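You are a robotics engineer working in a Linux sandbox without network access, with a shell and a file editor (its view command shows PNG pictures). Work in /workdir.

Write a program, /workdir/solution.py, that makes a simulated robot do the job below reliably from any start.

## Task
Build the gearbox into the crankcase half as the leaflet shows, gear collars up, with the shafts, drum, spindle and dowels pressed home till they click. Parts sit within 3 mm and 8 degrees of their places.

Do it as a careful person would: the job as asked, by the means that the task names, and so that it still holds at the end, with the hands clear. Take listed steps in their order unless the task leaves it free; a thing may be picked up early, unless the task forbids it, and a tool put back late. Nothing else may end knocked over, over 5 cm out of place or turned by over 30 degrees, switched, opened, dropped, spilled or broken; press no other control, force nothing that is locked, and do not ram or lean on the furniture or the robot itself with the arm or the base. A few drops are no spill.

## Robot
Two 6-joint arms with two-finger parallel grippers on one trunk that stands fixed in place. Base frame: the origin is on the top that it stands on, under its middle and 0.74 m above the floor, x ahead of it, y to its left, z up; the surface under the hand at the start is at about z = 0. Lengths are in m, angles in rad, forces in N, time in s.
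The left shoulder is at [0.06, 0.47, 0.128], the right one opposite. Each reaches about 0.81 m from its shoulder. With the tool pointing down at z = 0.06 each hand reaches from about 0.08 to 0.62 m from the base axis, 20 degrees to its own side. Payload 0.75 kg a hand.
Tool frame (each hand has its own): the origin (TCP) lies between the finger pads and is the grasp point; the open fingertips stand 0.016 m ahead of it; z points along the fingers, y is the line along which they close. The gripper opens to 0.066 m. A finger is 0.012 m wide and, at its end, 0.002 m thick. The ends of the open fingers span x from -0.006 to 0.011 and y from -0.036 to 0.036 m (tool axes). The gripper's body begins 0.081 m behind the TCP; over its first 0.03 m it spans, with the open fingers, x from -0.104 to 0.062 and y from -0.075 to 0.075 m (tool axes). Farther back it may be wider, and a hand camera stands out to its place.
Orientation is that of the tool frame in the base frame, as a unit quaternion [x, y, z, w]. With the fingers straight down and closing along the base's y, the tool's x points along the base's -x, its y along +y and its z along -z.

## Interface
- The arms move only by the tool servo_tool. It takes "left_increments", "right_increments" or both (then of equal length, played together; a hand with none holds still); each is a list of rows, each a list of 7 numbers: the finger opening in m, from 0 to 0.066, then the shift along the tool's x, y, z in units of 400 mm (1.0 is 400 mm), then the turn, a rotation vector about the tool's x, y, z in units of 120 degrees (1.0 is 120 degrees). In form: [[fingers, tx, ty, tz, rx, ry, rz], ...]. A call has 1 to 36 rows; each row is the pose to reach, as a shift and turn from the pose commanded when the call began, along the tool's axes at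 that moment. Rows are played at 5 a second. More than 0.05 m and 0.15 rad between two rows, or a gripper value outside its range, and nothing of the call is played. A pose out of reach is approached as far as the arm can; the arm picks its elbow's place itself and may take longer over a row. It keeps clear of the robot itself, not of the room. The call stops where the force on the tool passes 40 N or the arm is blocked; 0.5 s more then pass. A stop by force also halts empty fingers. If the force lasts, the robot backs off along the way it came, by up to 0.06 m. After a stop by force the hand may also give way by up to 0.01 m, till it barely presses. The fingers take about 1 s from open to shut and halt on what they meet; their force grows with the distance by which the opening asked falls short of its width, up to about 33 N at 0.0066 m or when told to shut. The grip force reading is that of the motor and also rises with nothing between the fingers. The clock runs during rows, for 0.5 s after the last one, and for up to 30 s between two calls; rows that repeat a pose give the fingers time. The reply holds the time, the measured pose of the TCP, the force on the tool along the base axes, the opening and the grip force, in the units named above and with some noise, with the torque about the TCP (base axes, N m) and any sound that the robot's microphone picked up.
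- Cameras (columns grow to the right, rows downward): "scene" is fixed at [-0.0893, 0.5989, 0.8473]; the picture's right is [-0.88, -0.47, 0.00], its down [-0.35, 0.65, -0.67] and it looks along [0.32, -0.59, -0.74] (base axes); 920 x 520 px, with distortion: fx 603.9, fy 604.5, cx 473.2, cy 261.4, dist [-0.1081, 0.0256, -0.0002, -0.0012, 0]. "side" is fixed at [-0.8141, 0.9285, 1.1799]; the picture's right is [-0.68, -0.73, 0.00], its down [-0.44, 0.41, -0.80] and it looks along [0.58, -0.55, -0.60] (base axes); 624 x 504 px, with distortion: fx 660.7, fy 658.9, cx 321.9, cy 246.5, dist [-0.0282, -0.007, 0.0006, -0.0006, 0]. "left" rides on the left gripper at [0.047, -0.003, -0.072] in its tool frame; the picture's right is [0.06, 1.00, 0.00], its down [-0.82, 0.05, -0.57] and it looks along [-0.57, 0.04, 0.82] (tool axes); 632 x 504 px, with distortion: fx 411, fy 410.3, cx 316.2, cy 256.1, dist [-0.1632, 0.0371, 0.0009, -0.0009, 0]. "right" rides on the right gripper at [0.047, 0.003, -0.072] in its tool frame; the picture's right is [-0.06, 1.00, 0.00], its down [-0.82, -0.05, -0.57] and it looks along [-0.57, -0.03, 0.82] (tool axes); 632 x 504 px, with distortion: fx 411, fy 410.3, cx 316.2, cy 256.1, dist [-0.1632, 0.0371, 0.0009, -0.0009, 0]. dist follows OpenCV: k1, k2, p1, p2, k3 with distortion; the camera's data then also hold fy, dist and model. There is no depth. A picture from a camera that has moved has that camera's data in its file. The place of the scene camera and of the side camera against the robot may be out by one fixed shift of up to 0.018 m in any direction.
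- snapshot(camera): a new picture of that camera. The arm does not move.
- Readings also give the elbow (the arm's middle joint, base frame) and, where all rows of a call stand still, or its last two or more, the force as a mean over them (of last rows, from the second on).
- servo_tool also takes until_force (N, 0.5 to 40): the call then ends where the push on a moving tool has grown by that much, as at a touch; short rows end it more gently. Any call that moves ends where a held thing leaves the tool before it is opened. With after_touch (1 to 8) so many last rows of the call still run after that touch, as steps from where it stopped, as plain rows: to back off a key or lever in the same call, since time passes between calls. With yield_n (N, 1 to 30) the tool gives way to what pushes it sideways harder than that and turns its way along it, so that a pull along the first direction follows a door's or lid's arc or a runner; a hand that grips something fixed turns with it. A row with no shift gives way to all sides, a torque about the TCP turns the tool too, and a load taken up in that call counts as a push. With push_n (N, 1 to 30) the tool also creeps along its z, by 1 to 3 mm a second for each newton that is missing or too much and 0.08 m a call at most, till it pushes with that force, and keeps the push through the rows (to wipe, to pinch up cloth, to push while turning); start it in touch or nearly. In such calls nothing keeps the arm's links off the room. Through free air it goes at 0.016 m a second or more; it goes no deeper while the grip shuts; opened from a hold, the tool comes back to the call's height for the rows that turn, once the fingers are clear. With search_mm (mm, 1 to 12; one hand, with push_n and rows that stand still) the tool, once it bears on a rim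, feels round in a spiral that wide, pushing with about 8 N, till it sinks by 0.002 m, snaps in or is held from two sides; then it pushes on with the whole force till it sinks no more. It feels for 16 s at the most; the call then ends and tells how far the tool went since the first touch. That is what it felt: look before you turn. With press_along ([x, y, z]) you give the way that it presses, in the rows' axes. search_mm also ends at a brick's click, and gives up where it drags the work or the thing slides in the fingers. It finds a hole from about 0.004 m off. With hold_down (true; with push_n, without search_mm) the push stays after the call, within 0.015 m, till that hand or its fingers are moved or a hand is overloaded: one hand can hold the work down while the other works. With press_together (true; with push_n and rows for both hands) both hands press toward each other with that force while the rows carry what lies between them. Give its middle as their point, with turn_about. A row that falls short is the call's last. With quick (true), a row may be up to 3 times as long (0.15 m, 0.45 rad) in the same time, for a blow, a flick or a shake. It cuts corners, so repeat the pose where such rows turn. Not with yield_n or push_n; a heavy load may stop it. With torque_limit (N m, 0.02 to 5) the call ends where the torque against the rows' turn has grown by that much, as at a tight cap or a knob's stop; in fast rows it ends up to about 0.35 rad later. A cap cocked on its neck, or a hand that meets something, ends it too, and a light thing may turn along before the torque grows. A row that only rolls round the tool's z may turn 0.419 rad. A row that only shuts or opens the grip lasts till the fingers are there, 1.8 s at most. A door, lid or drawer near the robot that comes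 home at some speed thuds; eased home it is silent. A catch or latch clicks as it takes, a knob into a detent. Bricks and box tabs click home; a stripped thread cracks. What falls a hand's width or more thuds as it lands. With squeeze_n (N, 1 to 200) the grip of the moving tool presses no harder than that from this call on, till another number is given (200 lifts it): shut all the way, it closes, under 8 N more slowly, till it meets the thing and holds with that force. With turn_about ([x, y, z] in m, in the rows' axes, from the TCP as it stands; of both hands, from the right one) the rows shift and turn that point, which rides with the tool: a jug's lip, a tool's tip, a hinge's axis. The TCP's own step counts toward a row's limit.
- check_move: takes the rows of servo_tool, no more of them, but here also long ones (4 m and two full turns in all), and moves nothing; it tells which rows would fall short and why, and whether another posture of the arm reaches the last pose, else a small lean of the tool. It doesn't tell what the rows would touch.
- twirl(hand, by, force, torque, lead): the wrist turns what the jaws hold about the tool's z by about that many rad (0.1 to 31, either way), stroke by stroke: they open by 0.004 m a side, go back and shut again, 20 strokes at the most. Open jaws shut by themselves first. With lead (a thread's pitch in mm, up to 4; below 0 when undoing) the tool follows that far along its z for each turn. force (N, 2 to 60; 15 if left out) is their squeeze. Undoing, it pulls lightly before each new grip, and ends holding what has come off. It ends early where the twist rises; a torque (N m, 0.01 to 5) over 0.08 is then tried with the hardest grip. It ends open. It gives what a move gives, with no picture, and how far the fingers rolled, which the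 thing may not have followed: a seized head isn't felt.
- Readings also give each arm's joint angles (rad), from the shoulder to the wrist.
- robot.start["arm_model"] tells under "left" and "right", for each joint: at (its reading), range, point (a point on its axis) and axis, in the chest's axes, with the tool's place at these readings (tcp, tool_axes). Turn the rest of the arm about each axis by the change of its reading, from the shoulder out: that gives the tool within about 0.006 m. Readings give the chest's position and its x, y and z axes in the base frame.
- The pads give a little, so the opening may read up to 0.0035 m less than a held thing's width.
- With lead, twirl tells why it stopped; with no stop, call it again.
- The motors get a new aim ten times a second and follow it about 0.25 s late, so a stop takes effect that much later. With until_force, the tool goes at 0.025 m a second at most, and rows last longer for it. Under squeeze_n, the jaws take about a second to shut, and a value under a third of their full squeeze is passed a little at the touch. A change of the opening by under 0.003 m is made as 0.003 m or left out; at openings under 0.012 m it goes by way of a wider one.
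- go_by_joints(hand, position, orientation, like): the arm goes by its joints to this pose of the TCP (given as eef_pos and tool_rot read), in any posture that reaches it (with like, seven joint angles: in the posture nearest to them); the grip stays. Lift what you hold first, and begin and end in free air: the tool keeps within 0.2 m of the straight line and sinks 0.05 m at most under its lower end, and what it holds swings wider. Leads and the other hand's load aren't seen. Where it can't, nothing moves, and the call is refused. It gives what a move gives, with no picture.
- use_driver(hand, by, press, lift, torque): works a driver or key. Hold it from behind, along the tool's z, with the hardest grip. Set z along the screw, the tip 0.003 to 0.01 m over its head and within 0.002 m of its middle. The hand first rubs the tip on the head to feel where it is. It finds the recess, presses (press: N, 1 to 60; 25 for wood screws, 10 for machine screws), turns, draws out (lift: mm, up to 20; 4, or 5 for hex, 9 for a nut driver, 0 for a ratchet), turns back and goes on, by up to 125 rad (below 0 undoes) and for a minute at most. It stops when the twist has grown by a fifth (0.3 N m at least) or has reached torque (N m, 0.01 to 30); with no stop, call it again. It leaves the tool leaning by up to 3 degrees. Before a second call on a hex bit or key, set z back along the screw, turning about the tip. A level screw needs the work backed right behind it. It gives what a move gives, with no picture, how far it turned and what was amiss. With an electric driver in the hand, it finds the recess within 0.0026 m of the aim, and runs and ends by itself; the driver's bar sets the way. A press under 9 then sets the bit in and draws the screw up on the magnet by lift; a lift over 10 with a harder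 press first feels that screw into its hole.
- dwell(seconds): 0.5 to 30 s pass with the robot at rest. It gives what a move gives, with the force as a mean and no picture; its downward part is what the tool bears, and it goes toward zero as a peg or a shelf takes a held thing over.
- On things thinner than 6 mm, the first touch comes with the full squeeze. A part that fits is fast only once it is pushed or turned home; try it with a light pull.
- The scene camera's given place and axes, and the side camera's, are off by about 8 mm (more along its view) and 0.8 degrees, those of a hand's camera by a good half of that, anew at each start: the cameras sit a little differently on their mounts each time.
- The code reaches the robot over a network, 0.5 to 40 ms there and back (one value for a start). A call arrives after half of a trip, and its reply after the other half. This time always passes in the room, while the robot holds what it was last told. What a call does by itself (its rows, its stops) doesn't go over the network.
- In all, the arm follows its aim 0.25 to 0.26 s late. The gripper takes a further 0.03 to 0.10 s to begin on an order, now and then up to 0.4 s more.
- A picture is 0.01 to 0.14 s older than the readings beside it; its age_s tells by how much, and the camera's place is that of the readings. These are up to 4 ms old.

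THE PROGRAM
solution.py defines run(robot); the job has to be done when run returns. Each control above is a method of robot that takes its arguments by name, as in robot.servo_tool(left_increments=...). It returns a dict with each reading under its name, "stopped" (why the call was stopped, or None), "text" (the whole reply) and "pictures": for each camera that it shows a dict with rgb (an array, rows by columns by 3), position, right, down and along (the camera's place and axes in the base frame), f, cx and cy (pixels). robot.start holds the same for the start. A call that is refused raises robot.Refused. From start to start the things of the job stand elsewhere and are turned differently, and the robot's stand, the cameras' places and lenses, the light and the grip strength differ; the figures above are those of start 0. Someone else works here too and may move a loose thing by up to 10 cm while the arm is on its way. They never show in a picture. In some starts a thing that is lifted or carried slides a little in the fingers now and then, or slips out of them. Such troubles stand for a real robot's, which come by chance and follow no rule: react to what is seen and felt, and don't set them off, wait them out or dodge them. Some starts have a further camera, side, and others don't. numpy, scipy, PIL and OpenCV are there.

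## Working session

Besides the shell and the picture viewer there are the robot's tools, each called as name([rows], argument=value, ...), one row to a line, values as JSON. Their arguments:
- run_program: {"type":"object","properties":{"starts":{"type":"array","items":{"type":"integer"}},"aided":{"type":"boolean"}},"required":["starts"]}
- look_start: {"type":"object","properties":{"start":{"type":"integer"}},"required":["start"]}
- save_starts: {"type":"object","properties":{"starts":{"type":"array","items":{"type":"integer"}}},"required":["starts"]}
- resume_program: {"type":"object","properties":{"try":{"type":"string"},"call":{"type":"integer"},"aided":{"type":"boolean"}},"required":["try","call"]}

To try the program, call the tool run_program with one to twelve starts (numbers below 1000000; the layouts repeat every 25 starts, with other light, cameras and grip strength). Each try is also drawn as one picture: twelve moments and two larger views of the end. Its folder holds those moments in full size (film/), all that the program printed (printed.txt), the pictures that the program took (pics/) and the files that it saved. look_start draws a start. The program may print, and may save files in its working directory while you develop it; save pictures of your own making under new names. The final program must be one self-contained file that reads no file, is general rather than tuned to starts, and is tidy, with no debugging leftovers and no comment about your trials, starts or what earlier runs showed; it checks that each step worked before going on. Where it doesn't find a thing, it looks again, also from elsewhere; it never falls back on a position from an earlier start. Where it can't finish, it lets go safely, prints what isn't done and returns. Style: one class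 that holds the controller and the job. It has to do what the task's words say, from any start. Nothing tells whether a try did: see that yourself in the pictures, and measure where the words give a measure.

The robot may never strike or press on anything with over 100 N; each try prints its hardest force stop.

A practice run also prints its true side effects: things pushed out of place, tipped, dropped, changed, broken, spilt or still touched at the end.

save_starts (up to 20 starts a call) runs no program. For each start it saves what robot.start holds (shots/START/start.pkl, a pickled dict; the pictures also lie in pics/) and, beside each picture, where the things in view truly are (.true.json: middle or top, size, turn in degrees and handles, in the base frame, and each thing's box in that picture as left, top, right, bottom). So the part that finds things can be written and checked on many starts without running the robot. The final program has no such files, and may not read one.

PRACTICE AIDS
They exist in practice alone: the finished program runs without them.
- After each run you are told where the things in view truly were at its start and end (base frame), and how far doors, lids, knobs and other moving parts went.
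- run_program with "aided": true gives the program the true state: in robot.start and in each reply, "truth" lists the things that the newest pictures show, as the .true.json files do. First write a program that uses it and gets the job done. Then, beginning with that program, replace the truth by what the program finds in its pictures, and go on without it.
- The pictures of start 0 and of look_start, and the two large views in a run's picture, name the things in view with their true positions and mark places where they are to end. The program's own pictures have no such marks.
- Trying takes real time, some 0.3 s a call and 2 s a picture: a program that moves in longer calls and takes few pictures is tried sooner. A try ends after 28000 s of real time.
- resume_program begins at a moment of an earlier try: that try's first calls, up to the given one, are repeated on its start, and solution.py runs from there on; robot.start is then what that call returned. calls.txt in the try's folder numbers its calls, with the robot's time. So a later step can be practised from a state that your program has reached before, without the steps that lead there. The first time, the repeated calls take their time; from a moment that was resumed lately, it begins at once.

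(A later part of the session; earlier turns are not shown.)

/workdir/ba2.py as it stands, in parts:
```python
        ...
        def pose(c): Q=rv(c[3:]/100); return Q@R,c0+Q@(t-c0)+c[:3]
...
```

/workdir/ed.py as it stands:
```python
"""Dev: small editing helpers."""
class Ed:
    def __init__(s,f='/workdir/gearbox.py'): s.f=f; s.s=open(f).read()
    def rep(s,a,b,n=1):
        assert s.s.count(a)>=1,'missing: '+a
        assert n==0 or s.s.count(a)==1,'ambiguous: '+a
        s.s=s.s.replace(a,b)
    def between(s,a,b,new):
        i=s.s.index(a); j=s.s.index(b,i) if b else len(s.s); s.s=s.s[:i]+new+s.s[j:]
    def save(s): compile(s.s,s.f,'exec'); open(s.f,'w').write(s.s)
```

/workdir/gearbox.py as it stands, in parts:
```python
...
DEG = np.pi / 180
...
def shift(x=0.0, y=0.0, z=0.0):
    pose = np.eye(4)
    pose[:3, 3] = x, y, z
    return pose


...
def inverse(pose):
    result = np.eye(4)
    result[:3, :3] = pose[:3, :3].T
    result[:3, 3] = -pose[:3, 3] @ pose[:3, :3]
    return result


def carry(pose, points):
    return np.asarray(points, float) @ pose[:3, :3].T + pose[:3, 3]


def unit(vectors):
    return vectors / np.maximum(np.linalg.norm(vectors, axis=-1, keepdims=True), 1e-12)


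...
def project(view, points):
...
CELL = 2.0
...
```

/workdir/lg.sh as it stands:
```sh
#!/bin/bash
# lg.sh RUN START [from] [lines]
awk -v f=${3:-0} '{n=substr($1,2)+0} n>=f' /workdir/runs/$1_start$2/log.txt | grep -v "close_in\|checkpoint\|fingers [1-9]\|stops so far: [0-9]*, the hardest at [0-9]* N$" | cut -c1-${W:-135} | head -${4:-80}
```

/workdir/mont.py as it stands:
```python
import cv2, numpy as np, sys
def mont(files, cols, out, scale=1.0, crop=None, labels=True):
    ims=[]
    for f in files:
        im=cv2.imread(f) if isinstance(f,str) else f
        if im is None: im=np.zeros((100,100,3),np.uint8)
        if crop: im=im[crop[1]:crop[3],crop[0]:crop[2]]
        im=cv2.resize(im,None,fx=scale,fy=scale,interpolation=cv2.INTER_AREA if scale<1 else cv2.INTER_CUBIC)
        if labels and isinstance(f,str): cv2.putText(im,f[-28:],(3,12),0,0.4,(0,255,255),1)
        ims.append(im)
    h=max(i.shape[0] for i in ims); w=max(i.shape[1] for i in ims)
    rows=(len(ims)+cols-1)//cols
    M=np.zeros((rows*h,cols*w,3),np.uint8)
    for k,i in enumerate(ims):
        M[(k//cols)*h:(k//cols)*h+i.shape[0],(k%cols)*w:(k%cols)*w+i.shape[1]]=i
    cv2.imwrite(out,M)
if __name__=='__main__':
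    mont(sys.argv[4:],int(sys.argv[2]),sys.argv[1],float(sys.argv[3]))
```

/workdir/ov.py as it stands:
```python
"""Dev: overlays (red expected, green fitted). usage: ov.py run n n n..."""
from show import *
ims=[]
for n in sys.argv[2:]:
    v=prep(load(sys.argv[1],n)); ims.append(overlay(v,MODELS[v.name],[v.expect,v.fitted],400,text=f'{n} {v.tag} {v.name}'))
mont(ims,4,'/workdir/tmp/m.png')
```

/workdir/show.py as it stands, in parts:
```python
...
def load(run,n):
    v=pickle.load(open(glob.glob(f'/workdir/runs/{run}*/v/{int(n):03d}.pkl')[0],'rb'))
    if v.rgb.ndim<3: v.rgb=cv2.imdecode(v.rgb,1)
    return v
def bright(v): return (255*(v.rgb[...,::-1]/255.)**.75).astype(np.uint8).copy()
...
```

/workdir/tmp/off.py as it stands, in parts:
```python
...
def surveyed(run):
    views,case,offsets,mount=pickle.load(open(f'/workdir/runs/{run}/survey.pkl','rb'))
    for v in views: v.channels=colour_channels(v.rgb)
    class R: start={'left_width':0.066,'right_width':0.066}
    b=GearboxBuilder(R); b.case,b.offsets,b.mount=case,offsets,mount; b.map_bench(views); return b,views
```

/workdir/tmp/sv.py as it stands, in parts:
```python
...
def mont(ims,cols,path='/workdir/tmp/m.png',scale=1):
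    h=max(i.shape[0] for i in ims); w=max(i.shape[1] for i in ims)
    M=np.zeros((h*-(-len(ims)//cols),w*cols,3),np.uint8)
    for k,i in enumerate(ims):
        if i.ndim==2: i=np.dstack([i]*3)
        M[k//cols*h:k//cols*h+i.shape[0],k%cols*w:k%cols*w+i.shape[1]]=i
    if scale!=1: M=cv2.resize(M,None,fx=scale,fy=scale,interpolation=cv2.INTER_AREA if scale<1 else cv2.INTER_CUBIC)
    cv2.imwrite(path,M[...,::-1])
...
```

View /workdir/tmp/m.png

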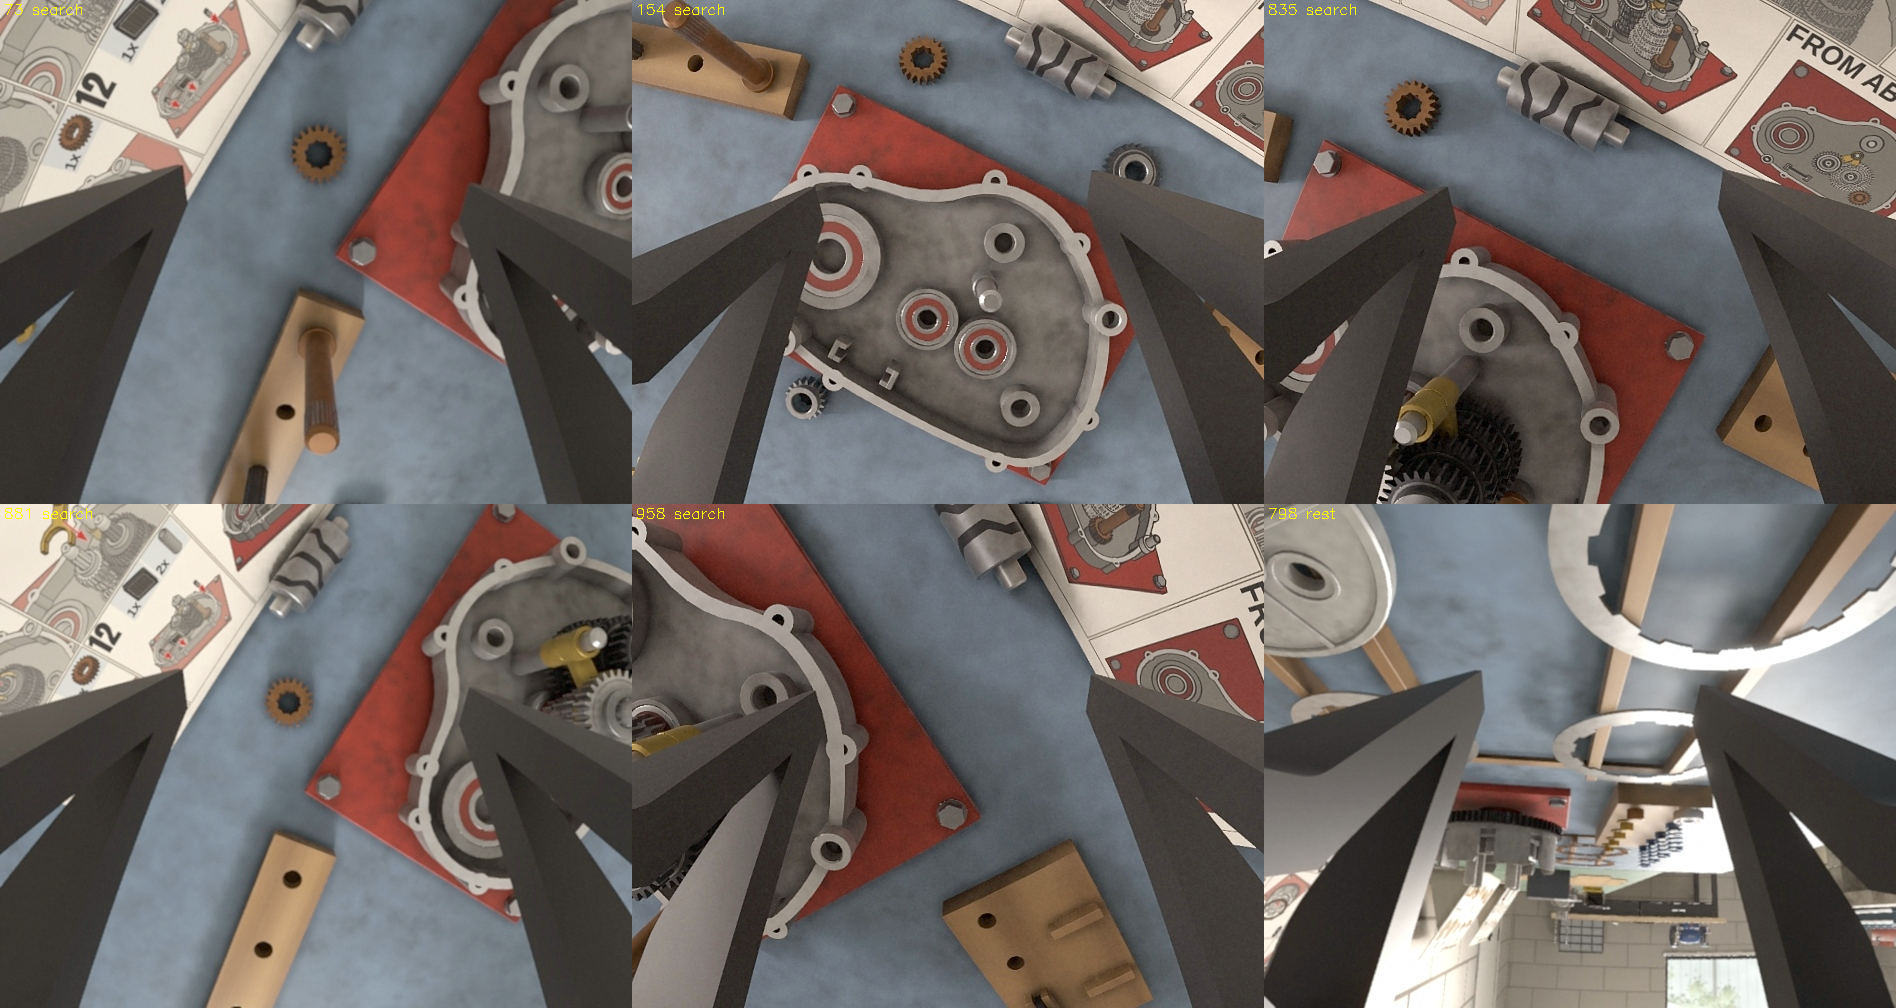

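```bash
cd /workdir && cat > tmp/e5.py <<'EOF'
from ed import Ed
e=Ed()
e.between('''        front = sheet[:, 0].min()
''','''        self.fixtures.append(Record(pose=self.case @ shift(front - 3''','''        front = np.median([sheet[abs(sheet[:, 1] - y) < CELL, 0].min() for y in np.percentile(sheet[:, 1], np.arange(5, 96, 5))])
        sides = np.sort(sheet[abs(sheet[:, 0] - front - 25) < 15, 1])[[0, -1]]
''')
e.save()
EOF
python -m tmp.e5; cat > tmp/t4.py <<'EOF'
from tmp.off import *
for run in sys.argv[1:]:
    t=time.time(); b,views=surveyed(run)
    L=b.fixtures[3]; 
    print(run,'leaflet',L.pose[:2,3],'w %.0f'%(2*L.solids[0][4]),'missing',[p.name for p in b.parts if p.pose is None],'low',[(p.name[:12],round(float(p.find.readings[p.name][0]),2)) for p in b.parts if p.find and p.find.readings[p.name][0]<1.2],
      'spare',[(max(f.readings,key=lambda k:f.readings[k][0])[:10],round(float(f.score),2),f.centre[:2].round().tolist()) for f in b.finds if not any(f is p.find for p in b.parts)],'%.0fs'%(time.time()-t),flush=True)
EOF
python -m tmp.t4 040_start10{0,1,2,3,4,5} > tmp/o1.txt & python -m tmp.t4 042_start{106,107,108,109,113,115} > tmp/o2.txt; wait; cat tmp/o1.txt tmp/o2.txt
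```

```text
040_start100 leaflet [518.9 -59.9] w 428 missing ['shift drum'] low [('kick pinion', 0.87)] spare [] 21s
040_start101 leaflet [590.8  17.9] w 428 missing [] low [('kick pinion', 0.87)] spare [] 23s
040_start102 leaflet [579.   -1.8] w 432 missing ['kick pinion'] low [('small mainsh', 1.2)] spare [] 24s
040_start103 leaflet [557.2  16.9] w 426 missing [] low [('small mainsh', 1.15), ('kick pinion', 1.09)] spare [] 21s
040_start104 leaflet [571.3 -48.4] w 428 missing ['kick pinion'] low [('small mainsh', 1.14), ('shift fork', 1.11), ('medium mains', 1.2), ('shift fork', 1.1)] spare [] 23s
040_start105 leaflet [587.3  49.1] w 430 missing [] low [('shift fork', 1.15), ('kick pinion', 0.85), ('oil strainer', 1.15), ('case dowel', 0.95)] spare [] 23s
042_start106 leaflet [509.8  24.2] w 432 missing ['kick pinion'] low [('countershaft', 1.09), ('small mainsh', 0.91), ('medium mains', 0.9), ('shift fork', 1.07), ('shift drum', 1.06), ('oil strainer', 1.13)] spare [] 23s
042_start107 leaflet [578.9  -0. ] w 428 missing [] low [('kick pinion', 0.93)] spare [] 23s
042_start108 leaflet [581.2   5.5] w 432 missing [] low [('small mainsh', 1.14), ('medium mains', 1.19), ('large mainsh', 1.19), ('shift drum', 1.1), ('kick pinion', 0.88)] spare [] 22s
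042_start109 leaflet [526.9   4. ] w 428 missing ['kick pinion'] low [('small mainsh', 1.19), ('shift drum', 0.97)] spare [] 20s
042_start113 leaflet [582.6 -57.8] w 428 missing ['thrust washer', 'kick pinion', 'oil strainer'] low [('large mainsh', 1.17), ('thrust washe', 0.85)] spare [] 29s
042_start115 leaflet [570.9   6.2] w 422 missing [] low [('shift fork', 1.02), ('large mainsh', 1.11), ('shift drum', 1.0), ('kick pinion', 1.02), ('case dowel', 1.08)] spare [] 20s
```

```bash
cd /workdir && W=150 ./lg.sh 042 113 0 100000 | awk '/plan shift drum/{c++} c>=2' | grep -v "lean \|lower " | head -75
```

```text
[676 873s] plan shift drum [200. -20.  15.] axis [-0.1 -1.  -0. ] cost 6.5 right (82, 55) to [ 442.1 -119.5   28.5] 24s
[678 880s]    rest moved [ 5.3  0.3 -1.1] rot [2.2 0.  1.5] tilt 90.0 found 0.83  
[680 882s]    rest moved [0.6 0.7 0.3] rot [-0. -0. -0.] tilt 90.0 found 0.74  
[687 885s]    fingers 0 -> 28.8 tool moved [0.2 0.1 0.4]
[689 887s]    held moved [-0.1  1.1 -1.6] rot [-0.2  1.  -0.1] tilt 86.8 found 0.79  w 28.8
[692 894s]    held moved [-1.3  1.  -1.3] rot [0.1 0.8 0. ] tilt 1.0 found 0.68  w 28.8
[694 896s]    held moved [-0.1 -0.2 -0.1] rot [ 0.1 -0.1  0.1] tilt 0.4 found 0.70  w 28.8
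[694 899s]    drift [-0.3  0.3  0.9] 0.45
[697 902s]    TAP from [-0.4  0.1  4.8] to [-0.5  0.  -0.1] q2 1.06
[704 909s]    held moved [-0.1 -0.  -0.1] rot [0.1 0.  0.1] tilt 0.3 found 0.71  w 28.8
[706 911s]    held moved [-0.  -0.1  0.1] rot [ 0.1 -0.   0.1] tilt 0.2 found 0.71  w 28.8
[706 912s]    drift [-0.2  0.5  0.8] 0.44
[710 916s]    TAP from [ 0.4 -0.1  5.1] to [ 0.1 -0.1 -0.6] q2 1.09
[717 923s]    held moved [-0.1  0.  -0. ] rot [0.  0.1 0. ] tilt 0.2 found 0.70  w 28.8
[717 925s]    drift [-0.3  0.6  0.8] 0.44
[721 928s]    TAP from [ 0.5 -0.3  4.7] to [ 0.   0.2 -0.8] q2 1.10
[728 936s]    held moved [-3.7  4.  -0.6] rot [0.1 4.7 0.1] tilt 4.5 found 0.56  w 28.8
[730 937s]    held moved [-0.6  0.6 -0.2] rot [0.  0.7 0. ] tilt 0.9 found 0.52  w 28.8
[730 940s]    drift [-0.   0.3  0.5] 0.43
[736 945s]    TAP from [ 0.4 -0.5  4.5] to [-0.4  0.  -0.8] q2 1.09
[743 952s]    held moved [-0.4  0.3  0. ] rot [0.  0.4 0. ] tilt 0.3 found 0.53  w 28.8
[743 955s]    drift [-0.2  0.5  0.6] 0.43
[748 960s]    TAP from [-0.5 -0.5  3.1] to [ 0.1  0.1 -0.8] q2 1.10
[755 967s]    held moved [ 0.5 -0.6 -1.5] rot [-0.  -0.5 -0. ] tilt 0.8 found 0.56  w 28.8
[755 969s]    drift [-0.   0.3  0.8] 0.44
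[764 975s]    TAP from [1.7 1.  7.3] to [ 1.2  0.2 -0. ] q2 1.09
[771 982s]    held moved [-0.5  0.4 -0.2] rot [0.  0.5 0. ] tilt 0.6 found 0.55  w 28.8
[771 985s]    drift [-0.2  0.3  0.7] 0.43
[776 989s]    TAP from [-0.1  0.2  4.8] to [-1.3 -0.7 -3.1] q2 1.11
[783 996s]    held moved [-0.1  0.1  0. ] rot [0.  0.1 0. ] tilt 0.2 found 0.55  w 28.8
[783 998s]    drift [-0.4  0.3  0.8] 0.44
[790 1002s]    TAP from [ 0.5 -0.2  4.2] to [3.7 1.7 3. ] q2 1.07
[797 1010s]    held moved [ 0.2 -0.2 -0.1] rot [-0.  -0.2 -0. ] tilt 0.4 found 0.57  w 28.8
[797 1015s]    drift [-0.2  0.2  0.7] 0.43
[804 1020s]    TAP from [-0.2 -0.   3.4] to [-0.2 -0.4  0.1] q2 1.11
[811 1027s]    held moved [-0.3  0.2  0.1] rot [0.  0.3 0. ] tilt 0.2 found 0.55  w 28.8
[811 1030s]    drift [-0.2  0.4  0.8] 0.44
[815 1033s]    TAP from [-0.2 -0.3  4.9] to [-0.3  0.8 -1.1] q2 1.10
[822 1040s]    held moved [ 0.1 -0.2  0.1] rot [ 0.  -0.2  0. ] tilt 0.3 found 0.55  w 28.8
[822 1042s]    drift [-0.1  0.2  0.8] 0.43
[827 1046s]    TAP from [0.7 0.1 4.8] to [-0.4 -0.8 -1.3] q2 1.08
[834 1054s]    held moved [ 0.1 -0.1 -0.1] rot [ 0.  -0.1  0. ] tilt 0.6 found 0.55  w 28.8
[834 1057s]    drift [-0.3  0.4  1. ] 0.43
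[838 1060s]    TAP from [-0.6  0.3  5.2] to [-0.3  0.5 -0.6] q2 1.11
[845 1069s]    <servo_tool> stopped in row 19 (right hand): the held thing left the tool; the commanded pose is now the measured one | stopped in row 
[845 1069s] SLIPPED shift drum width 0.0 at [199.3 -34.9  58.8]
[846 1070s] FORGET shift drum
[849 1074s] look_down 202.0 -16.0 250 left missing ['shift drum']
[849 1109s] plan shift drum [209.7  24.1  14.9] axis [-0.2 -1.   0. ] cost 7.3 right (80, 56) to [ 442.1 -119.5   28.5] 35s
[852 1116s]    rest moved [ 0.9  0.9 -0.9] rot [ 0.4 -0.1  0.3] tilt 90.0 found 0.67  
[854 1118s]    rest moved [0.  0.9 0.3] rot [-0.5  0.1 -0.4] tilt 90.0 found 0.73  
[860 1120s]    fingers 0 -> 29.2 tool moved [1.1 1.1 0.4]
[862 1121s]    held moved [-0.   1.2 -1.6] rot [-0.   1.4 -0.1] tilt 87.7 found 0.79  w 29.2
[864 1125s]    held moved [-5.3  6.4 -2.1] rot [0.1 6.6 0.1] tilt 6.8 found 0.59  w 29.2
[866 1127s]    held moved [ 0.1 -0.3  0. ] rot [ 0.1 -0.2  0. ] tilt 0.3 found 0.54  w 29.2
[866 1129s]    drift [-0.3  0.2  0.7] 0.42
[870 1132s]    TAP from [-0.6  0.1  3.8] to [ 0.3 -0.4 -0.3] q2 1.12
[877 1137s]    held moved [-0.  -0.1  0. ] rot [ 0.1 -0.1  0. ] tilt 0.4 found 0.56  w 29.2
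[877 1140s]    drift [-0.1  0.3  0.8] 0.43
[882 1143s]    TAP from [0.1 0.2 3.7] to [1.2 0.6 1.5] q2 1.13
[889 1147s]    held moved [-0.3  0.2  0. ] rot [0.1 0.3 0. ] tilt 0.3 found 0.56  w 29.2
[889 1150s]    drift [-0.2  0.4  0.7] 0.43
[898 1154s]    TAP from [-1.1 -0.4  3. ] to [ 1.3  0.5 -0.2] q2 1.11
[905 1159s]    held moved [-0.   0.  -0.2] rot [0.1 0.  0. ] tilt 0.2 found 0.56  w 29.2
[905 1161s]    drift [-0.2  0.3  0.9] 0.43
[908 1163s]    TAP from [-0.3 -0.4  5.5] to [-0.6 -0.2 -1.6] q2 1.14
[915 1167s]    held moved [ 0.  -0.2  0.2] rot [ 0.1 -0.2  0. ] tilt 0.3 found 0.55  w 29.2
[915 1169s]    drift [-0.1  0.2  0.9] 0.44
[919 1171s]    TAP from [-0.4 -0.4  4.8] to [-0.1  0.7 -0.7] q2 1.14
[926 1176s]    held moved [-0.2  0.1 -0.1] rot [0.1 0.2 0. ] tilt 0.2 found 0.55  w 29.2
[926 1177s]    drift [-0.2  0.4  0.9] 0.43
[932 1180s]    TAP from [0.6 0.4 4.9] to [-0.9 -0.1 -2.5] q2 1.14
[939 1186s]    held moved [ 0.1 -0.1 -0.1] rot [ 0.  -0.1  0. ] tilt 0.3 found 0.56  w 29.2
[939 1190s]    drift [-0.2  0.5  0.8] 0.44
[943 1193s]    TAP from [-0.   0.   3.9] to [ 0.1  0.2 -0.8] q2 1.14
```

```bash
cd /workdir && python ov.py 042_start113 689 692 717 728 730 862 864 866
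```

```text
(no output)
```

View /workdir/tmp/m.png

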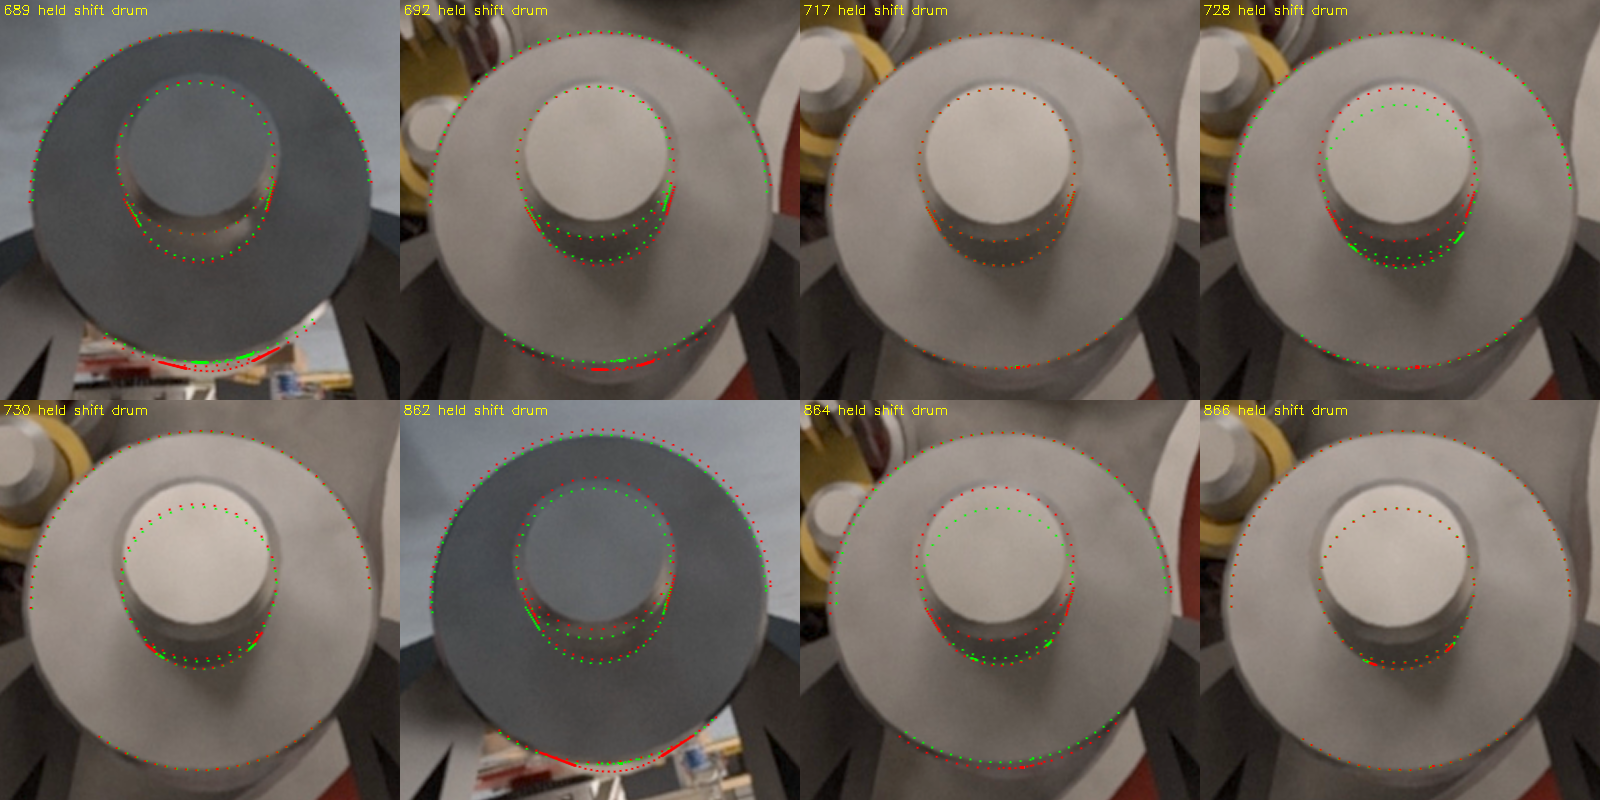

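```bash
cd /workdir && grep -h -A2 "plan shift drum" runs/04[012]*/log.txt | grep -c rest; cat > tmp/t5.py <<'EOF'
from show import *
import os
# rectified side views of the drum: plane through the axis facing the camera
ims=[]
for f in sorted(glob.glob('runs/04[02]*/v/*.pkl')):
    v=pickle.load(open(f,'rb'))
    if getattr(v,'name','')=='shift drum' and v.tag in('rest','held'):
        eye=carry(inverse(v.fitted),v.camera[:3,3]); d=unit(eye-[0,0,40])
        print(f[5:],v.tag,'elev %.0f'%(np.arcsin(d[2])/DEG),'dist %.0f'%np.linalg.norm(eye-[0,0,40]))
EOF
python -m tmp.t5 | awk '{k=$1; sub(/\/v.*/,"",k); if (c[k $2 $4]++==0) print}' | head -70
```

```text
36
040_start101/v/687.pkl rest elev 45 dist 120
040_start101/v/689.pkl rest elev 53 dist 100
040_start101/v/697.pkl held elev 62 dist 94
040_start103/v/585.pkl rest elev 42 dist 119
040_start103/v/587.pkl rest elev 52 dist 100
040_start103/v/594.pkl held elev 61 dist 91
040_start105/v/563.pkl rest elev 38 dist 117
040_start105/v/565.pkl rest elev 51 dist 100
040_start105/v/572.pkl held elev 59 dist 92
042_start106/v/769.pkl rest elev -1 dist 152
042_start106/v/771.pkl rest elev 1 dist 121
042_start106/v/782.pkl held elev 2 dist 103
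042_start106/v/785.pkl held elev 1 dist 103
042_start106/v/795.pkl rest elev 55 dist 124
042_start106/v/797.pkl rest elev 68 dist 109
042_start106/v/803.pkl held elev 74 dist 104
042_start106/v/808.pkl held elev 75 dist 103
042_start107/v/654.pkl rest elev 44 dist 126
042_start107/v/656.pkl rest elev 54 dist 108
042_start107/v/662.pkl held elev 62 dist 101
042_start108/v/622.pkl rest elev 44 dist 117
042_start108/v/624.pkl rest elev 54 dist 104
042_start108/v/632.pkl held elev 61 dist 95
042_start109/v/798.pkl rest elev 41 dist 121
042_start109/v/800.pkl rest elev 52 dist 101
042_start113/v/1013.pkl held elev 84 dist 100
042_start113/v/1024.pkl rest elev 47 dist 126
042_start113/v/1026.pkl rest elev 60 dist 112
042_start113/v/1037.pkl held elev 66 dist 103
042_start113/v/1041.pkl held elev 65 dist 104
042_start113/v/650.pkl rest elev 7 dist 140
042_start113/v/663.pkl held elev 6 dist 104
042_start113/v/665.pkl held elev 5 dist 104
042_start113/v/678.pkl rest elev 57 dist 115
042_start113/v/680.pkl rest elev 71 dist 103
042_start113/v/689.pkl held elev 81 dist 99
042_start113/v/692.pkl held elev 82 dist 101
042_start113/v/728.pkl held elev 85 dist 102
042_start113/v/730.pkl held elev 86 dist 102
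042_start113/v/852.pkl rest elev 58 dist 113
042_start115/v/572.pkl rest elev 43 dist 122
042_start115/v/574.pkl rest elev 53 dist 102
042_start115/v/580.pkl held elev 60 dist 93
```

```bash
cd /workdir && cat > tmp/t6.py <<'EOF'
from show import *
ims=[]
for run,n in (('042_start106',782),('042_start106',771),('042_start113',650),('042_start113',663)):
    v=load(run,n); T=v.fitted; eye=carry(inverse(T),v.camera[:3,3]); side=unit(np.cross(Z,eye*[1,1,0]))
    zs=np.arange(-5,85,0.1); rs=np.arange(-18,18,0.1)
    P=carry(T,zs[None,:,None]*Z+rs[:,None,None]*side); px=project(v,P).astype(np.float32)
    im=cv2.remap(bright(v),px[...,0],px[...,1],cv2.INTER_CUBIC)
    for z in (0,12,68,80): im[::6,int((z+5)*10)]=(0,0,255)
    for r in (-15,-6,6,15): im[int((r+18)*10),::6]=(0,0,255)
    ims.append(im)
mont(ims,2,'tmp/m.png')
EOF
python -m tmp.t6
```

```text
(no output)
```

View /workdir/tmp/m.png

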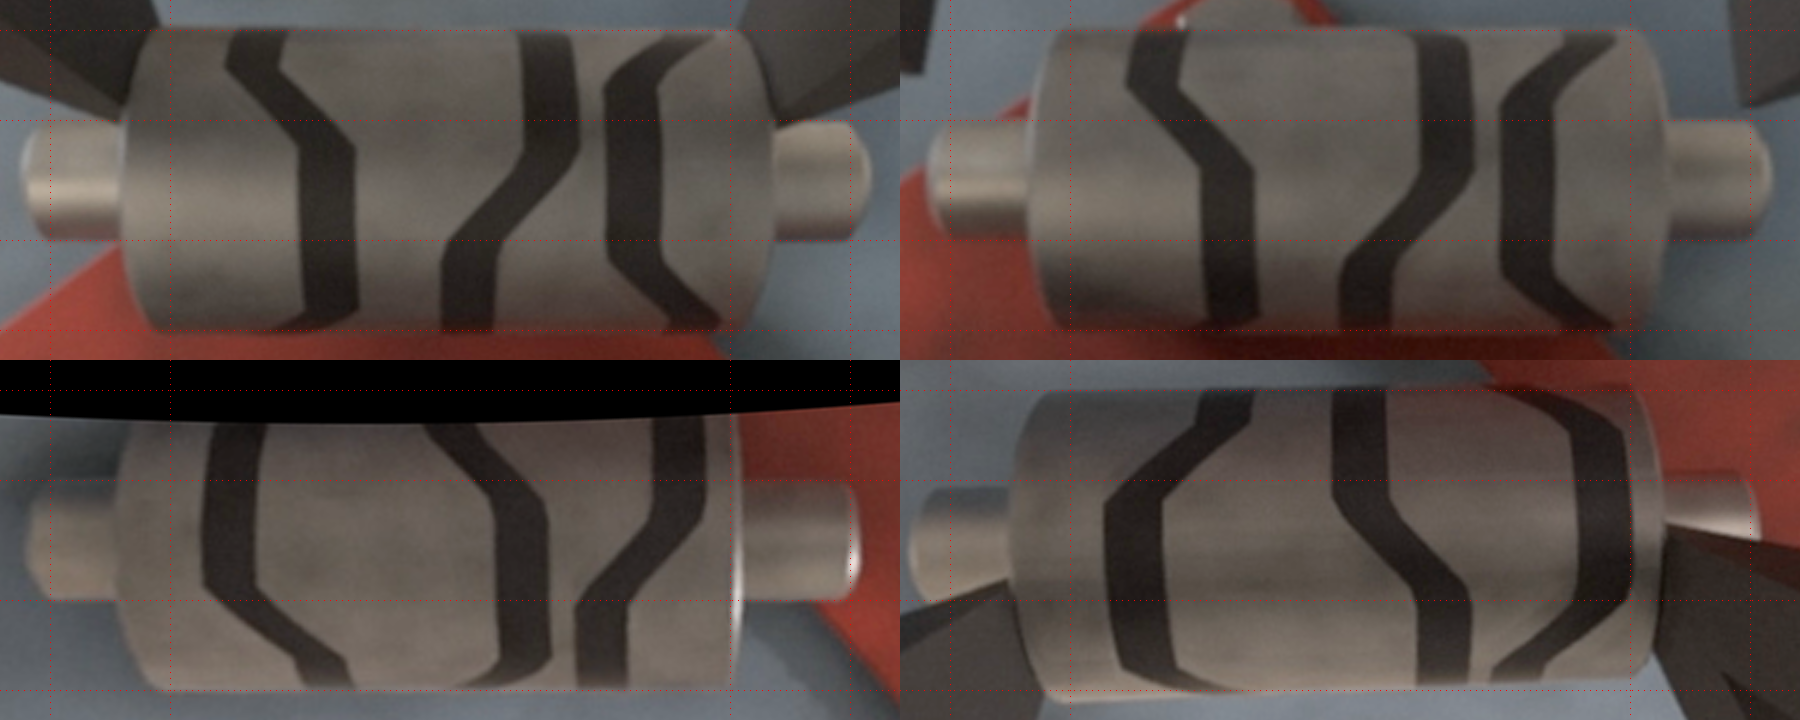

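```bash
cd /workdir && W=140 ./lg.sh 042 113 0 100000 | awk '/plan kick spindle/{c++} /plan shift drum/{exit} c>=1' | grep -v "lower " | head -90
```

```text
[536 636s] plan kick spindle [506.8 113.9  58. ] axis [0. 0. 1.] cost 11.5 right (50, 50) to [ 355.1 -176.9   28.5] 0s
[538 638s]    rest moved [ 1.7  4.6 -0.7] rot [0.2 0.  0.2] tilt 0.0 found 0.78  
[540 639s]    rest moved [1.1 0.9 1.3] rot [-0.1 -0.  -0.1] tilt 0.0 found 0.80  
[543 641s]    fingers 0 -> 12.0 tool moved [-0.1  0.2  0. ]
[545 645s]    held moved [-1.3 -1.4  0.2] rot [-0.1  0.9  0.1] tilt 2.2 found 0.44  w 12.0
[547 648s]    held moved [ 1.6 -0.5 -0.5] rot [ 0.4  1.  -0.6] tilt 2.1 found 0.51  w 11.2
[549 650s]    held moved [-0.1 -0.2 -0.5] rot [ 0.  -0.5  0.1] tilt 0.8 found 0.53  w 11.2
[549 652s]    drift [-0.3  0.5  1.2] 0.36
[558 657s]    <servo_tool> None | heard: snap
[558 657s]    TAP from [-0.7  2.4  6.9] to [-1.3  5.1  6.2] q2 1.77
[559 658s]      lean 4 [-2.   7.   5.7] F [-1.  5. 19.]
[563 662s]    held moved [ 1.8 -2.1 -0.4] rot [ 0.   2.2 -0.1] tilt 2.2 found 0.52  w 11.2
[564 663s]    <servo_tool> None | heard: pop
[565 664s]    held moved [-2.6  5.9 -2.3] rot [ 0.6 -5.  -0.8] tilt 4.1 found 0.48  w 11.2
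[567 665s]    held moved [ 0.4  0.  -0.6] rot [ 0.3 -0.3 -0.3] tilt 0.6 found 0.53  w 11.2
[567 668s]    drift [-0.3  0.6  0.8] 0.40
[576 675s]    TAP from [ 0.4  1.7 10.9] to [ 5.4 -6.1 -2.3] q2 1.82
[577 675s]      lean 4 [ 7.6 -6.9 -3.5] F [ 1.  1. 31.]
[581 679s]    held moved [ 1.5  0.7 -2.4] rot [ 0.6  0.3 -0.9] tilt 1.7 found 0.53  w 10.8
[583 681s]    held moved [-0.4  1.2  0.1] rot [ 0.2 -0.7 -0.2] tilt 0.7 found 0.57  w 10.8
[583 682s]    drift [-0.4  0.6  0.5] 0.39
[587 686s]    TAP from [-0.5 -0.3  4.7] to [0.3 0.1 0.7] q2 1.75
[588 687s]      lean 4 [-0.   0.1  0.2] F [-3. -2.  5.]
[589 688s]      lean 7 [-0.   0.   0.2] F [-2. -2.  9.]
[590 689s]      lean 10 [0.1 0.  0.2] F [-0. -0. 13.]
[594 693s]    held moved [-1.4  1.9  0.1] rot [-0.1 -1.4  0.1] tilt 1.4 found 0.55  w 10.8
[594 694s]    drift [-0.3  0.2  0.8] 0.38
[600 700s]    TAP from [-0.5  0.2  3.3] to [-0.3  0.3 -0.3] q2 1.71
[601 701s]      lean 4 [-0.3  0.3 -0.4] F [-3. -2.  7.]
[602 702s]      lean 7 [ 0.   0.1 -0.5] F [-4. -3. 11.]
[603 703s]      lean 10 [ 1.8 -2.  -1.4] F [-2. -4. 15.]
[604 705s]      lean 10 [ 4.8 -5.6 -2.9] F [-1. -4. 13.]
[608 709s]    held moved [-11.2  15.2   3.1] rot [ -0.1 -20.6   0.4] tilt 20.6 found 0.60  w 10.8
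[610 711s]    held moved [ 0.  -0.2  0.9] rot [-0.2 -0.4  0.1] tilt 0.8 found 0.71  w 10.4
[610 713s]    drift [-0.2 -0.2  0.7] 0.43
[614 716s]    TAP from [0.5 0.  5.2] to [0.6 0.3 0.1] q2 1.69
[615 718s]      lean 4 [ 0.6  0.3 -0.4] F [-2. -1.  5.]
[616 719s]      lean 7 [ 0.7  0.1 -0.5] F [ 1.  1. 10.]
[617 720s]      lean 10 [ 0.6  0.4 -0.5] F [ 2.  2. 14.]
[621 724s]    held moved [-0.  -0.5  0.1] rot [-0.3  0.2  0.1] tilt 0.3 found 0.71  w 10.8
[621 727s]    drift [-0.2  0.3  0.9] 0.44
[626 732s]    TAP from [-0.  -0.5  3.5] to [-0.6 -0.7 -0.7] q2 1.68
[627 733s]      lean 4 [-0.9  0.5 -0.8] F [2. 2. 8.]
[628 734s]      lean 7 [-1.5  1.3 -0.9] F [ 1.  1. 11.]
[629 735s]      lean 10 [-2.   3.2 -1.2] F [ 0.  1. 14.]
[633 739s]    held moved [ 1.5 -4.   0.3] rot [-0.7  3.1  0.4] tilt 3.2 found 0.71  w 10.4
[635 740s]    held moved [ 0. -0.  0.] rot [-0. -0. -0.] tilt 0.6 found 0.71  w 10.4
[635 742s]    drift [-0.2  0.3  0.8] 0.44
[639 746s]    TAP from [-0.7  0.1  3.9] to [ 0.1  0.6 -1.8] q2 1.71
[640 747s]      lean 4 [-0.4  0.5 -6.2] F [1. 1. 2.]
[643 750s]      lean 6 [  0.1   1.6 -11.4] F [ 0.  0. 10.]
[644 751s]    <servo_tool> None | heard: snap
[644 751s]      lean 12 [  1.3   0.7 -12.6] F [ 0.  0. 15.]
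[648 754s] STAGE 13 kick spindle done
```

```bash
cd /workdir && W=140 ./lg.sh 042 106 0 100000 | awk '/plan case dowel/{c++} c>=3 && c<=7' | grep -v "lower \|lean \|drift" | cut -c1-128 | head -110
```

```text
[1004 1269s] plan case dowel [277.7  75.   56.9] axis [ 0.  0. -1.] cost 20.7 left (100, -60) to [200. 128.   5.] 18s
[1007 1276s]    rest moved [0. 0. 0.] rot [-0.  0.  0.] tilt 180.0 found 0.17  MISSING
[1009 1278s]    rest moved [0. 0. 0.] rot [-0. -0. -0.] tilt 180.0 found 0.24  MISSING
[1014 1280s]    fingers 0 -> 7.8 tool moved [0.6 0.1 0.6]
[1016 1281s]    held moved [ 0.1 -3.9  5.9] rot [-0.1  0.8  0. ] tilt 179.7 found 0.58  w 7.6
[1018 1284s]    held moved [-0.   1.  -0.8] rot [-0.1 -0.4 -0.1] tilt 90.7 found 0.55  w 7.6
[1026 1289s]    TAP from [ 0.2 -0.5  3.8] to [ 0.2 -0.2  0.8] q2 1.58
[1032 1300s] plan case dowel [200. 140.   5.] axis [0. 1. 0.] cost 8.2 left (-90, 30) to [277.7  75.   44.9] 8s
[1035 1305s]    rest moved [ 3.9 -3.9 -0.3] rot [-0.5  0.  -0.9] tilt 90.0 found 0.60  
[1037 1306s]    rest moved [0.  0.1 0.1] rot [0.1 0.  0.2] tilt 90.0 found 0.57  
[1042 1308s]    fingers 0 -> 8.5 tool moved [ 0.5  0.3 -0.2]
[1044 1309s]    held moved [ 0.5 -0.1  0.4] rot [-0.1 -0.9  0. ] tilt 90.8 found 0.58  w 8.5
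[1047 1314s]    held moved [-0.1 -0.1  0.3] rot [0.  0.6 0.1] tilt 1.0 found 0.65  w 8.5
[1049 1316s]    held moved [-0.   0.3  0. ] rot [ 0.  -0.5  0. ] tilt 0.7 found 0.64  w 8.5
[1056 1324s]    TAP from [ 0.5 -0.2  4. ] to [ 2.4 -2.2  1.6] q2 2.34
[1063 1330s]    held moved [-0.1 -0.1  0.2] rot [-0.1  0.4 -0.1] tilt 1.2 found 0.59  w 8.5
[1065 1331s]    held moved [-0.2  0.4  0.2] rot [-0.1 -0.6 -0.2] tilt 0.3 found 0.59  w 8.5
[1074 1339s]    TAP from [-0.5 -0.8  4.3] to [ 2.4 -2.2  3.4] q2 2.36
[1081 1346s]    held moved [-0.1  0.1  0.3] rot [-0.1  0.2 -0.2] tilt 0.8 found 0.62  w 8.5
[1083 1347s]    held moved [-0.1  0.2  0.1] rot [-0.1 -0.1 -0.1] tilt 0.2 found 0.60  w 8.5
[1087 1353s]    TAP from [0.2 0.3 4.2] to [ 0.7 -1.2  2.7] q2 2.38
[1094 1359s]    held moved [-0.   0.3  0.2] rot [-0.  -0.8 -0. ] tilt 0.3 found 0.62  w 8.5
[1103 1369s]    TAP from [0.  0.1 3.7] to [ 0.9 -1.7  3. ] q2 2.38
[1110 1375s]    held moved [-0.   0.1  0.2] rot [-0.  -0.2 -0. ] tilt 0.3 found 0.61  w 8.5
[1115 1380s]    TAP from [-0.1  0.4  3.9] to [ 1.1 -1.7  3.1] q2 2.38
[1122 1386s]    held moved [-0.   0.5  0.4] rot [ 0.  -0.9  0. ] tilt 0.4 found 0.60  w 8.5
[1126 1391s]    TAP from [0.  0.2 5.2] to [ 1.1 -1.3  3.7] q2 2.37
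[1134 1401s]    held moved [-0.1 -0.4  0. ] rot [ 0.  -0.5  0. ] tilt 90.8 found 0.55  w 8.5
[1139 1405s]    TAP from [ 0.  -0.3  4.3] to [ 1.3 -1.2  0.6] q2 2.36
[1145 1415s] plan case dowel [203.8 136.2   4.8] axis [-0.  1.  0.] cost 8.3 left (-89, 30) to [277.7  75.   44.9] 5s
[1147 1418s]    rest moved [ 2.9 -4.  -0. ] rot [ 0.3 -0.   0.5] tilt 90.0 found 0.62  
[1149 1420s]    rest moved [-0.2 -0.1  0.3] rot [ 0.  -0.   0.1] tilt 90.0 found 0.54  
[1154 1422s]    fingers 0 -> 8.5 tool moved [-0.5 -0.4  0.1]
[1156 1424s]    held moved [ 0.6 -0.1 -0.3] rot [-0.1 -0.3 -0. ] tilt 90.1 found 0.49  w 8.5
[1159 1430s]    held moved [-0.2  0.1  0.3] rot [-0.  0.  0.] tilt 0.6 found 0.60  w 8.5
[1161 1432s]    held moved [-0.1  1.  -0.4] rot [ 0.  -2.6  0. ] tilt 2.7 found 0.62  w 8.5
[1163 1433s]    held moved [-0.2 -0.8  0.5] rot [-0.1  1.9 -0.1] tilt 1.9 found 0.59  w 8.5
[1168 1440s]    TAP from [-0.4  0.5  2.9] to [ 1.3 -2.   2.9] q2 2.38
[1175 1446s]    held moved [-0.1  0.3 -0. ] rot [-0.  -0.6 -0. ] tilt 0.4 found 0.58  w 8.5
[1182 1452s]    TAP from [-0.2  0.5  2.9] to [ 2.1 -2.   2.5] q2 2.37
[1189 1459s]    held moved [-0.1  0.3  0.4] rot [-0.  -0.6 -0. ] tilt 0.5 found 0.55  w 8.5
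[1193 1464s]    TAP from [-0.3  0.5  4.2] to [ 0.2 -1.1  3. ] q2 2.38
[1200 1470s]    held moved [-0.7  2.  -0.9] rot [-0.1 -5.  -0.1] tilt 4.8 found 0.58  w 8.5
[1202 1471s]    held moved [ 0.4 -1.9  0.8] rot [0.1 3.7 0.1] tilt 3.9 found 0.53  w 8.5
[1204 1472s]    held moved [ 0.1  0.2 -0.2] rot [ 0.  -1.3  0. ] tilt 1.4 found 0.49  w 8.5
[1209 1477s]    TAP from [-0.5  0.3  4.9] to [-0.6 -0.9  2.8] q2 2.40
[1217 1486s]    held moved [-0.1 -0.6 -0.3] rot [0.  1.8 0. ] tilt 88.5 found 0.48  w 8.5
[1222 1489s]    TAP from [-0.   0.2  3.7] to [-0.9  0.  -0.4] q2 2.35
[1226 1497s] plan case dowel [206.6 132.1   5.1] axis [-0.  1.  0.] cost 8.2 left (-90, 30) to [277.7  75.   44.9] 6s
[1228 1500s]    rest moved [ 0.5 -0.1 -0.4] rot [-0.6  0.  -1. ] tilt 90.0 found 0.61  
[1230 1502s]    rest moved [-0.6 -0.2  0.1] rot [ 0. -0.  0.] tilt 90.0 found 0.56  
[1238 1505s]    fingers 0 -> 8.5 tool moved [ 4.6  0.4 -0.1]
[1240 1507s]    held moved [ 0.5 -0.3 -0.1] rot [-0.1 -0.  -0. ] tilt 89.7 found 0.52  w 8.5
[1243 1511s]    held moved [-0.2 -0.   0.2] rot [-0.1  0.2 -0. ] tilt 0.2 found 0.54  w 8.5
[1245 1513s]    held moved [-0.2  0.2  0.1] rot [-0.1 -0.1 -0.1] tilt 0.5 found 0.61  w 8.5
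[1250 1519s]    TAP from [0.5 0.2 2.5] to [ 1.2 -2.4  2.6] q2 2.35
[1257 1526s]    held moved [-0.1  0.1  0.2] rot [-0.1 -0.3 -0.1] tilt 0.5 found 0.61  w 8.5
[1259 1527s]    held moved [-0.  0.  0.] rot [-0.  -0.1 -0.1] tilt 0.4 found 0.60  w 8.5
[1263 1532s]    TAP from [-0.6 -0.3  3.7] to [-0.5 -1.4  2.7] q2 2.37
[1270 1538s]    held moved [-0.   0.1  0.1] rot [-0.  -0.1 -0. ] tilt 0.5 found 0.63  w 8.5
[1274 1547s]    TAP from [0.4 0.1 4.9] to [ 0.8 -1.1  2.8] q2 2.38
[1281 1554s]    held moved [-0.1  0.3  0.1] rot [-0.  -0.9 -0.1] tilt 0.5 found 0.61  w 8.5
[1287 1560s]    TAP from [ 0.4 -0.3  2.8] to [ 2.6 -1.   3. ] q2 2.36
[1294 1566s]    held moved [-0.   0.   0.2] rot [-0.   0.3 -0. ] tilt 1.0 found 0.63  w 8.5
[1299 1572s]    TAP from [ 0.  -0.7  3.8] to [ 0.1 -0.9  3.3] q2 2.38
[1306 1580s]    held moved [-0.   0.  -0.2] rot [-0.  -0.5 -0.1] tilt 0.5 found 0.59  w 8.5
[1315 1589s]    TAP from [0.1 0.  2.8] to [ 1.8 -2.6  2.9] q2 2.37
[1322 1595s]    held moved [-0.   0.1  0.2] rot [-0.  -0.3 -0. ] tilt 0.7 found 0.59  w 8.5
[1324 1597s]    held moved [0.  0.  0.1] rot [0.  0.1 0. ] tilt 0.2 found 0.63  w 8.5
[1330 1603s]    TAP from [-0.2  0.   3.5] to [ 3.7 -1.1  3.1] q2 2.37
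[1337 1610s]    held moved [-0.   0.2  0.2] rot [ 0.  -0.4  0. ] tilt 0.1 found 0.59  w 8.5
[1339 1611s]    held moved [0.  0.2 0.2] rot [ 0.  -0.3  0.1] tilt 0.6 found 0.57  w 8.5
[1343 1617s]    TAP from [ 0.3 -0.3  5.4] to [-0.  -2.2  3.3] q2 2.38
[1350 1624s]    held moved [-0.2  0.6  0.2] rot [-0.  -1.7  0. ] tilt 1.1 found 0.60  w 8.5
[1355 1629s]    TAP from [-0.  -0.2  4.3] to [ 0.4 -1.6  3.9] q2 2.39
[1363 1640s]    held moved [-0.1 -0.4 -0.1] rot [ 0.   0.3 -0. ] tilt 90.0 found 0.56  w 8.5
[1367 1643s]    TAP from [ 0.  -0.2  5.3] to [-0.5 -1.   0.6] q2 2.35
[1373 1653s] plan case dowel [206.3 131.7   4.8] axis [-0.  1.  0.] cost 8.3 left (-89, 30) to [277.7  75.   44.9] 6s
[1375 1656s]    rest moved [-0.2 -4.7 -0.1] rot [-0.1 -0.  -0.2] tilt 90.0 found 0.59  
[1377 1658s]    rest moved [-0.   0.1  0.2] rot [-0.  0. -0.] tilt 90.0 found 0.53  
[1382 1660s]    fingers 0 -> 8.5 tool moved [1.9 0.7 0.1]
[1384 1662s]    held moved [ 0.5 -0.3 -0.3] rot [-0.1 -0.3 -0. ] tilt 89.9 found 0.56  w 8.5
[1387 1667s]    held moved [-0.2  0.   0.3] rot [-0.   0.2 -0. ] tilt 0.2 found 0.59  w 8.5
[1389 1669s]    held moved [-0.1  0.2  0. ] rot [-0.  -0.5 -0.1] tilt 0.4 found 0.59  w 8.5
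[1392 1673s]    TAP from [0.5 0.1 4.8] to [ 0.6 -0.8  1.8] q2 2.36
[1399 1679s]    held moved [ 0.  -0.   0.3] rot [0.  0.5 0. ] tilt 0.8 found 0.61  w 8.5
[1407 1685s]    TAP from [ 0.4 -0.   2.9] to [ 2.5 -1.4  2.2] q2 2.36
[1414 1690s]    held moved [-0.1  0.3  0.2] rot [-0.  -0.8 -0. ] tilt 0.3 found 0.62  w 8.5
[1416 1691s]    held moved [-0.   0.1  0.1] rot [-0.  -0.2 -0. ] tilt 0.1 found 0.60  w 8.5
[1422 1697s]    TAP from [0.4 0.1 2.7] to [ 2.9 -2.6  2.5] q2 2.36
[1429 1703s]    held moved [-0.   0.   0.1] rot [-0.   0.1 -0. ] tilt 0.5 found 0.61  w 8.5
[1435 1709s]    TAP from [-0.5  0.4  2.6] to [ 3.1 -1.9  2.8] q2 2.36
[1442 1717s]    held moved [0.  0.  0.2] rot [0.  0.2 0. ] tilt 0.8 found 0.61  w 8.5
[1444 1718s]    held moved [-0.   0.2  0.1] rot [ 0.  -0.4  0. ] tilt 0.7 found 0.56  w 8.5
[1449 1724s]    TAP from [-0.3 -0.1  4.3] to [-0.3 -2.5  2.6] q2 2.37
[1458 1733s]    seat moved [-0.  -0.2  0.9] rot [ 0.4 -6.5  0.9] tilt 6.6 found 0.42  drop 4.9 -> up 9.9
[1468 1744s]    TAP from [ 0.4 -0.4  3.6] to [ 2.  -1.6  2.4] q2 1.72
[1471 1746s]    <servo_tool> None | heard: snap
[1474 1749s] STAGE 17 case dowel done
```

```bash
cd /workdir && python ov.py 042_start113 540 545 547 563 565 594 608 621; cp tmp/m.png tmp/m1.png; python ov.py 042_start106 1007 1016 1037 1044 1049 1094 1110 1458
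```

```text
(no output)
```

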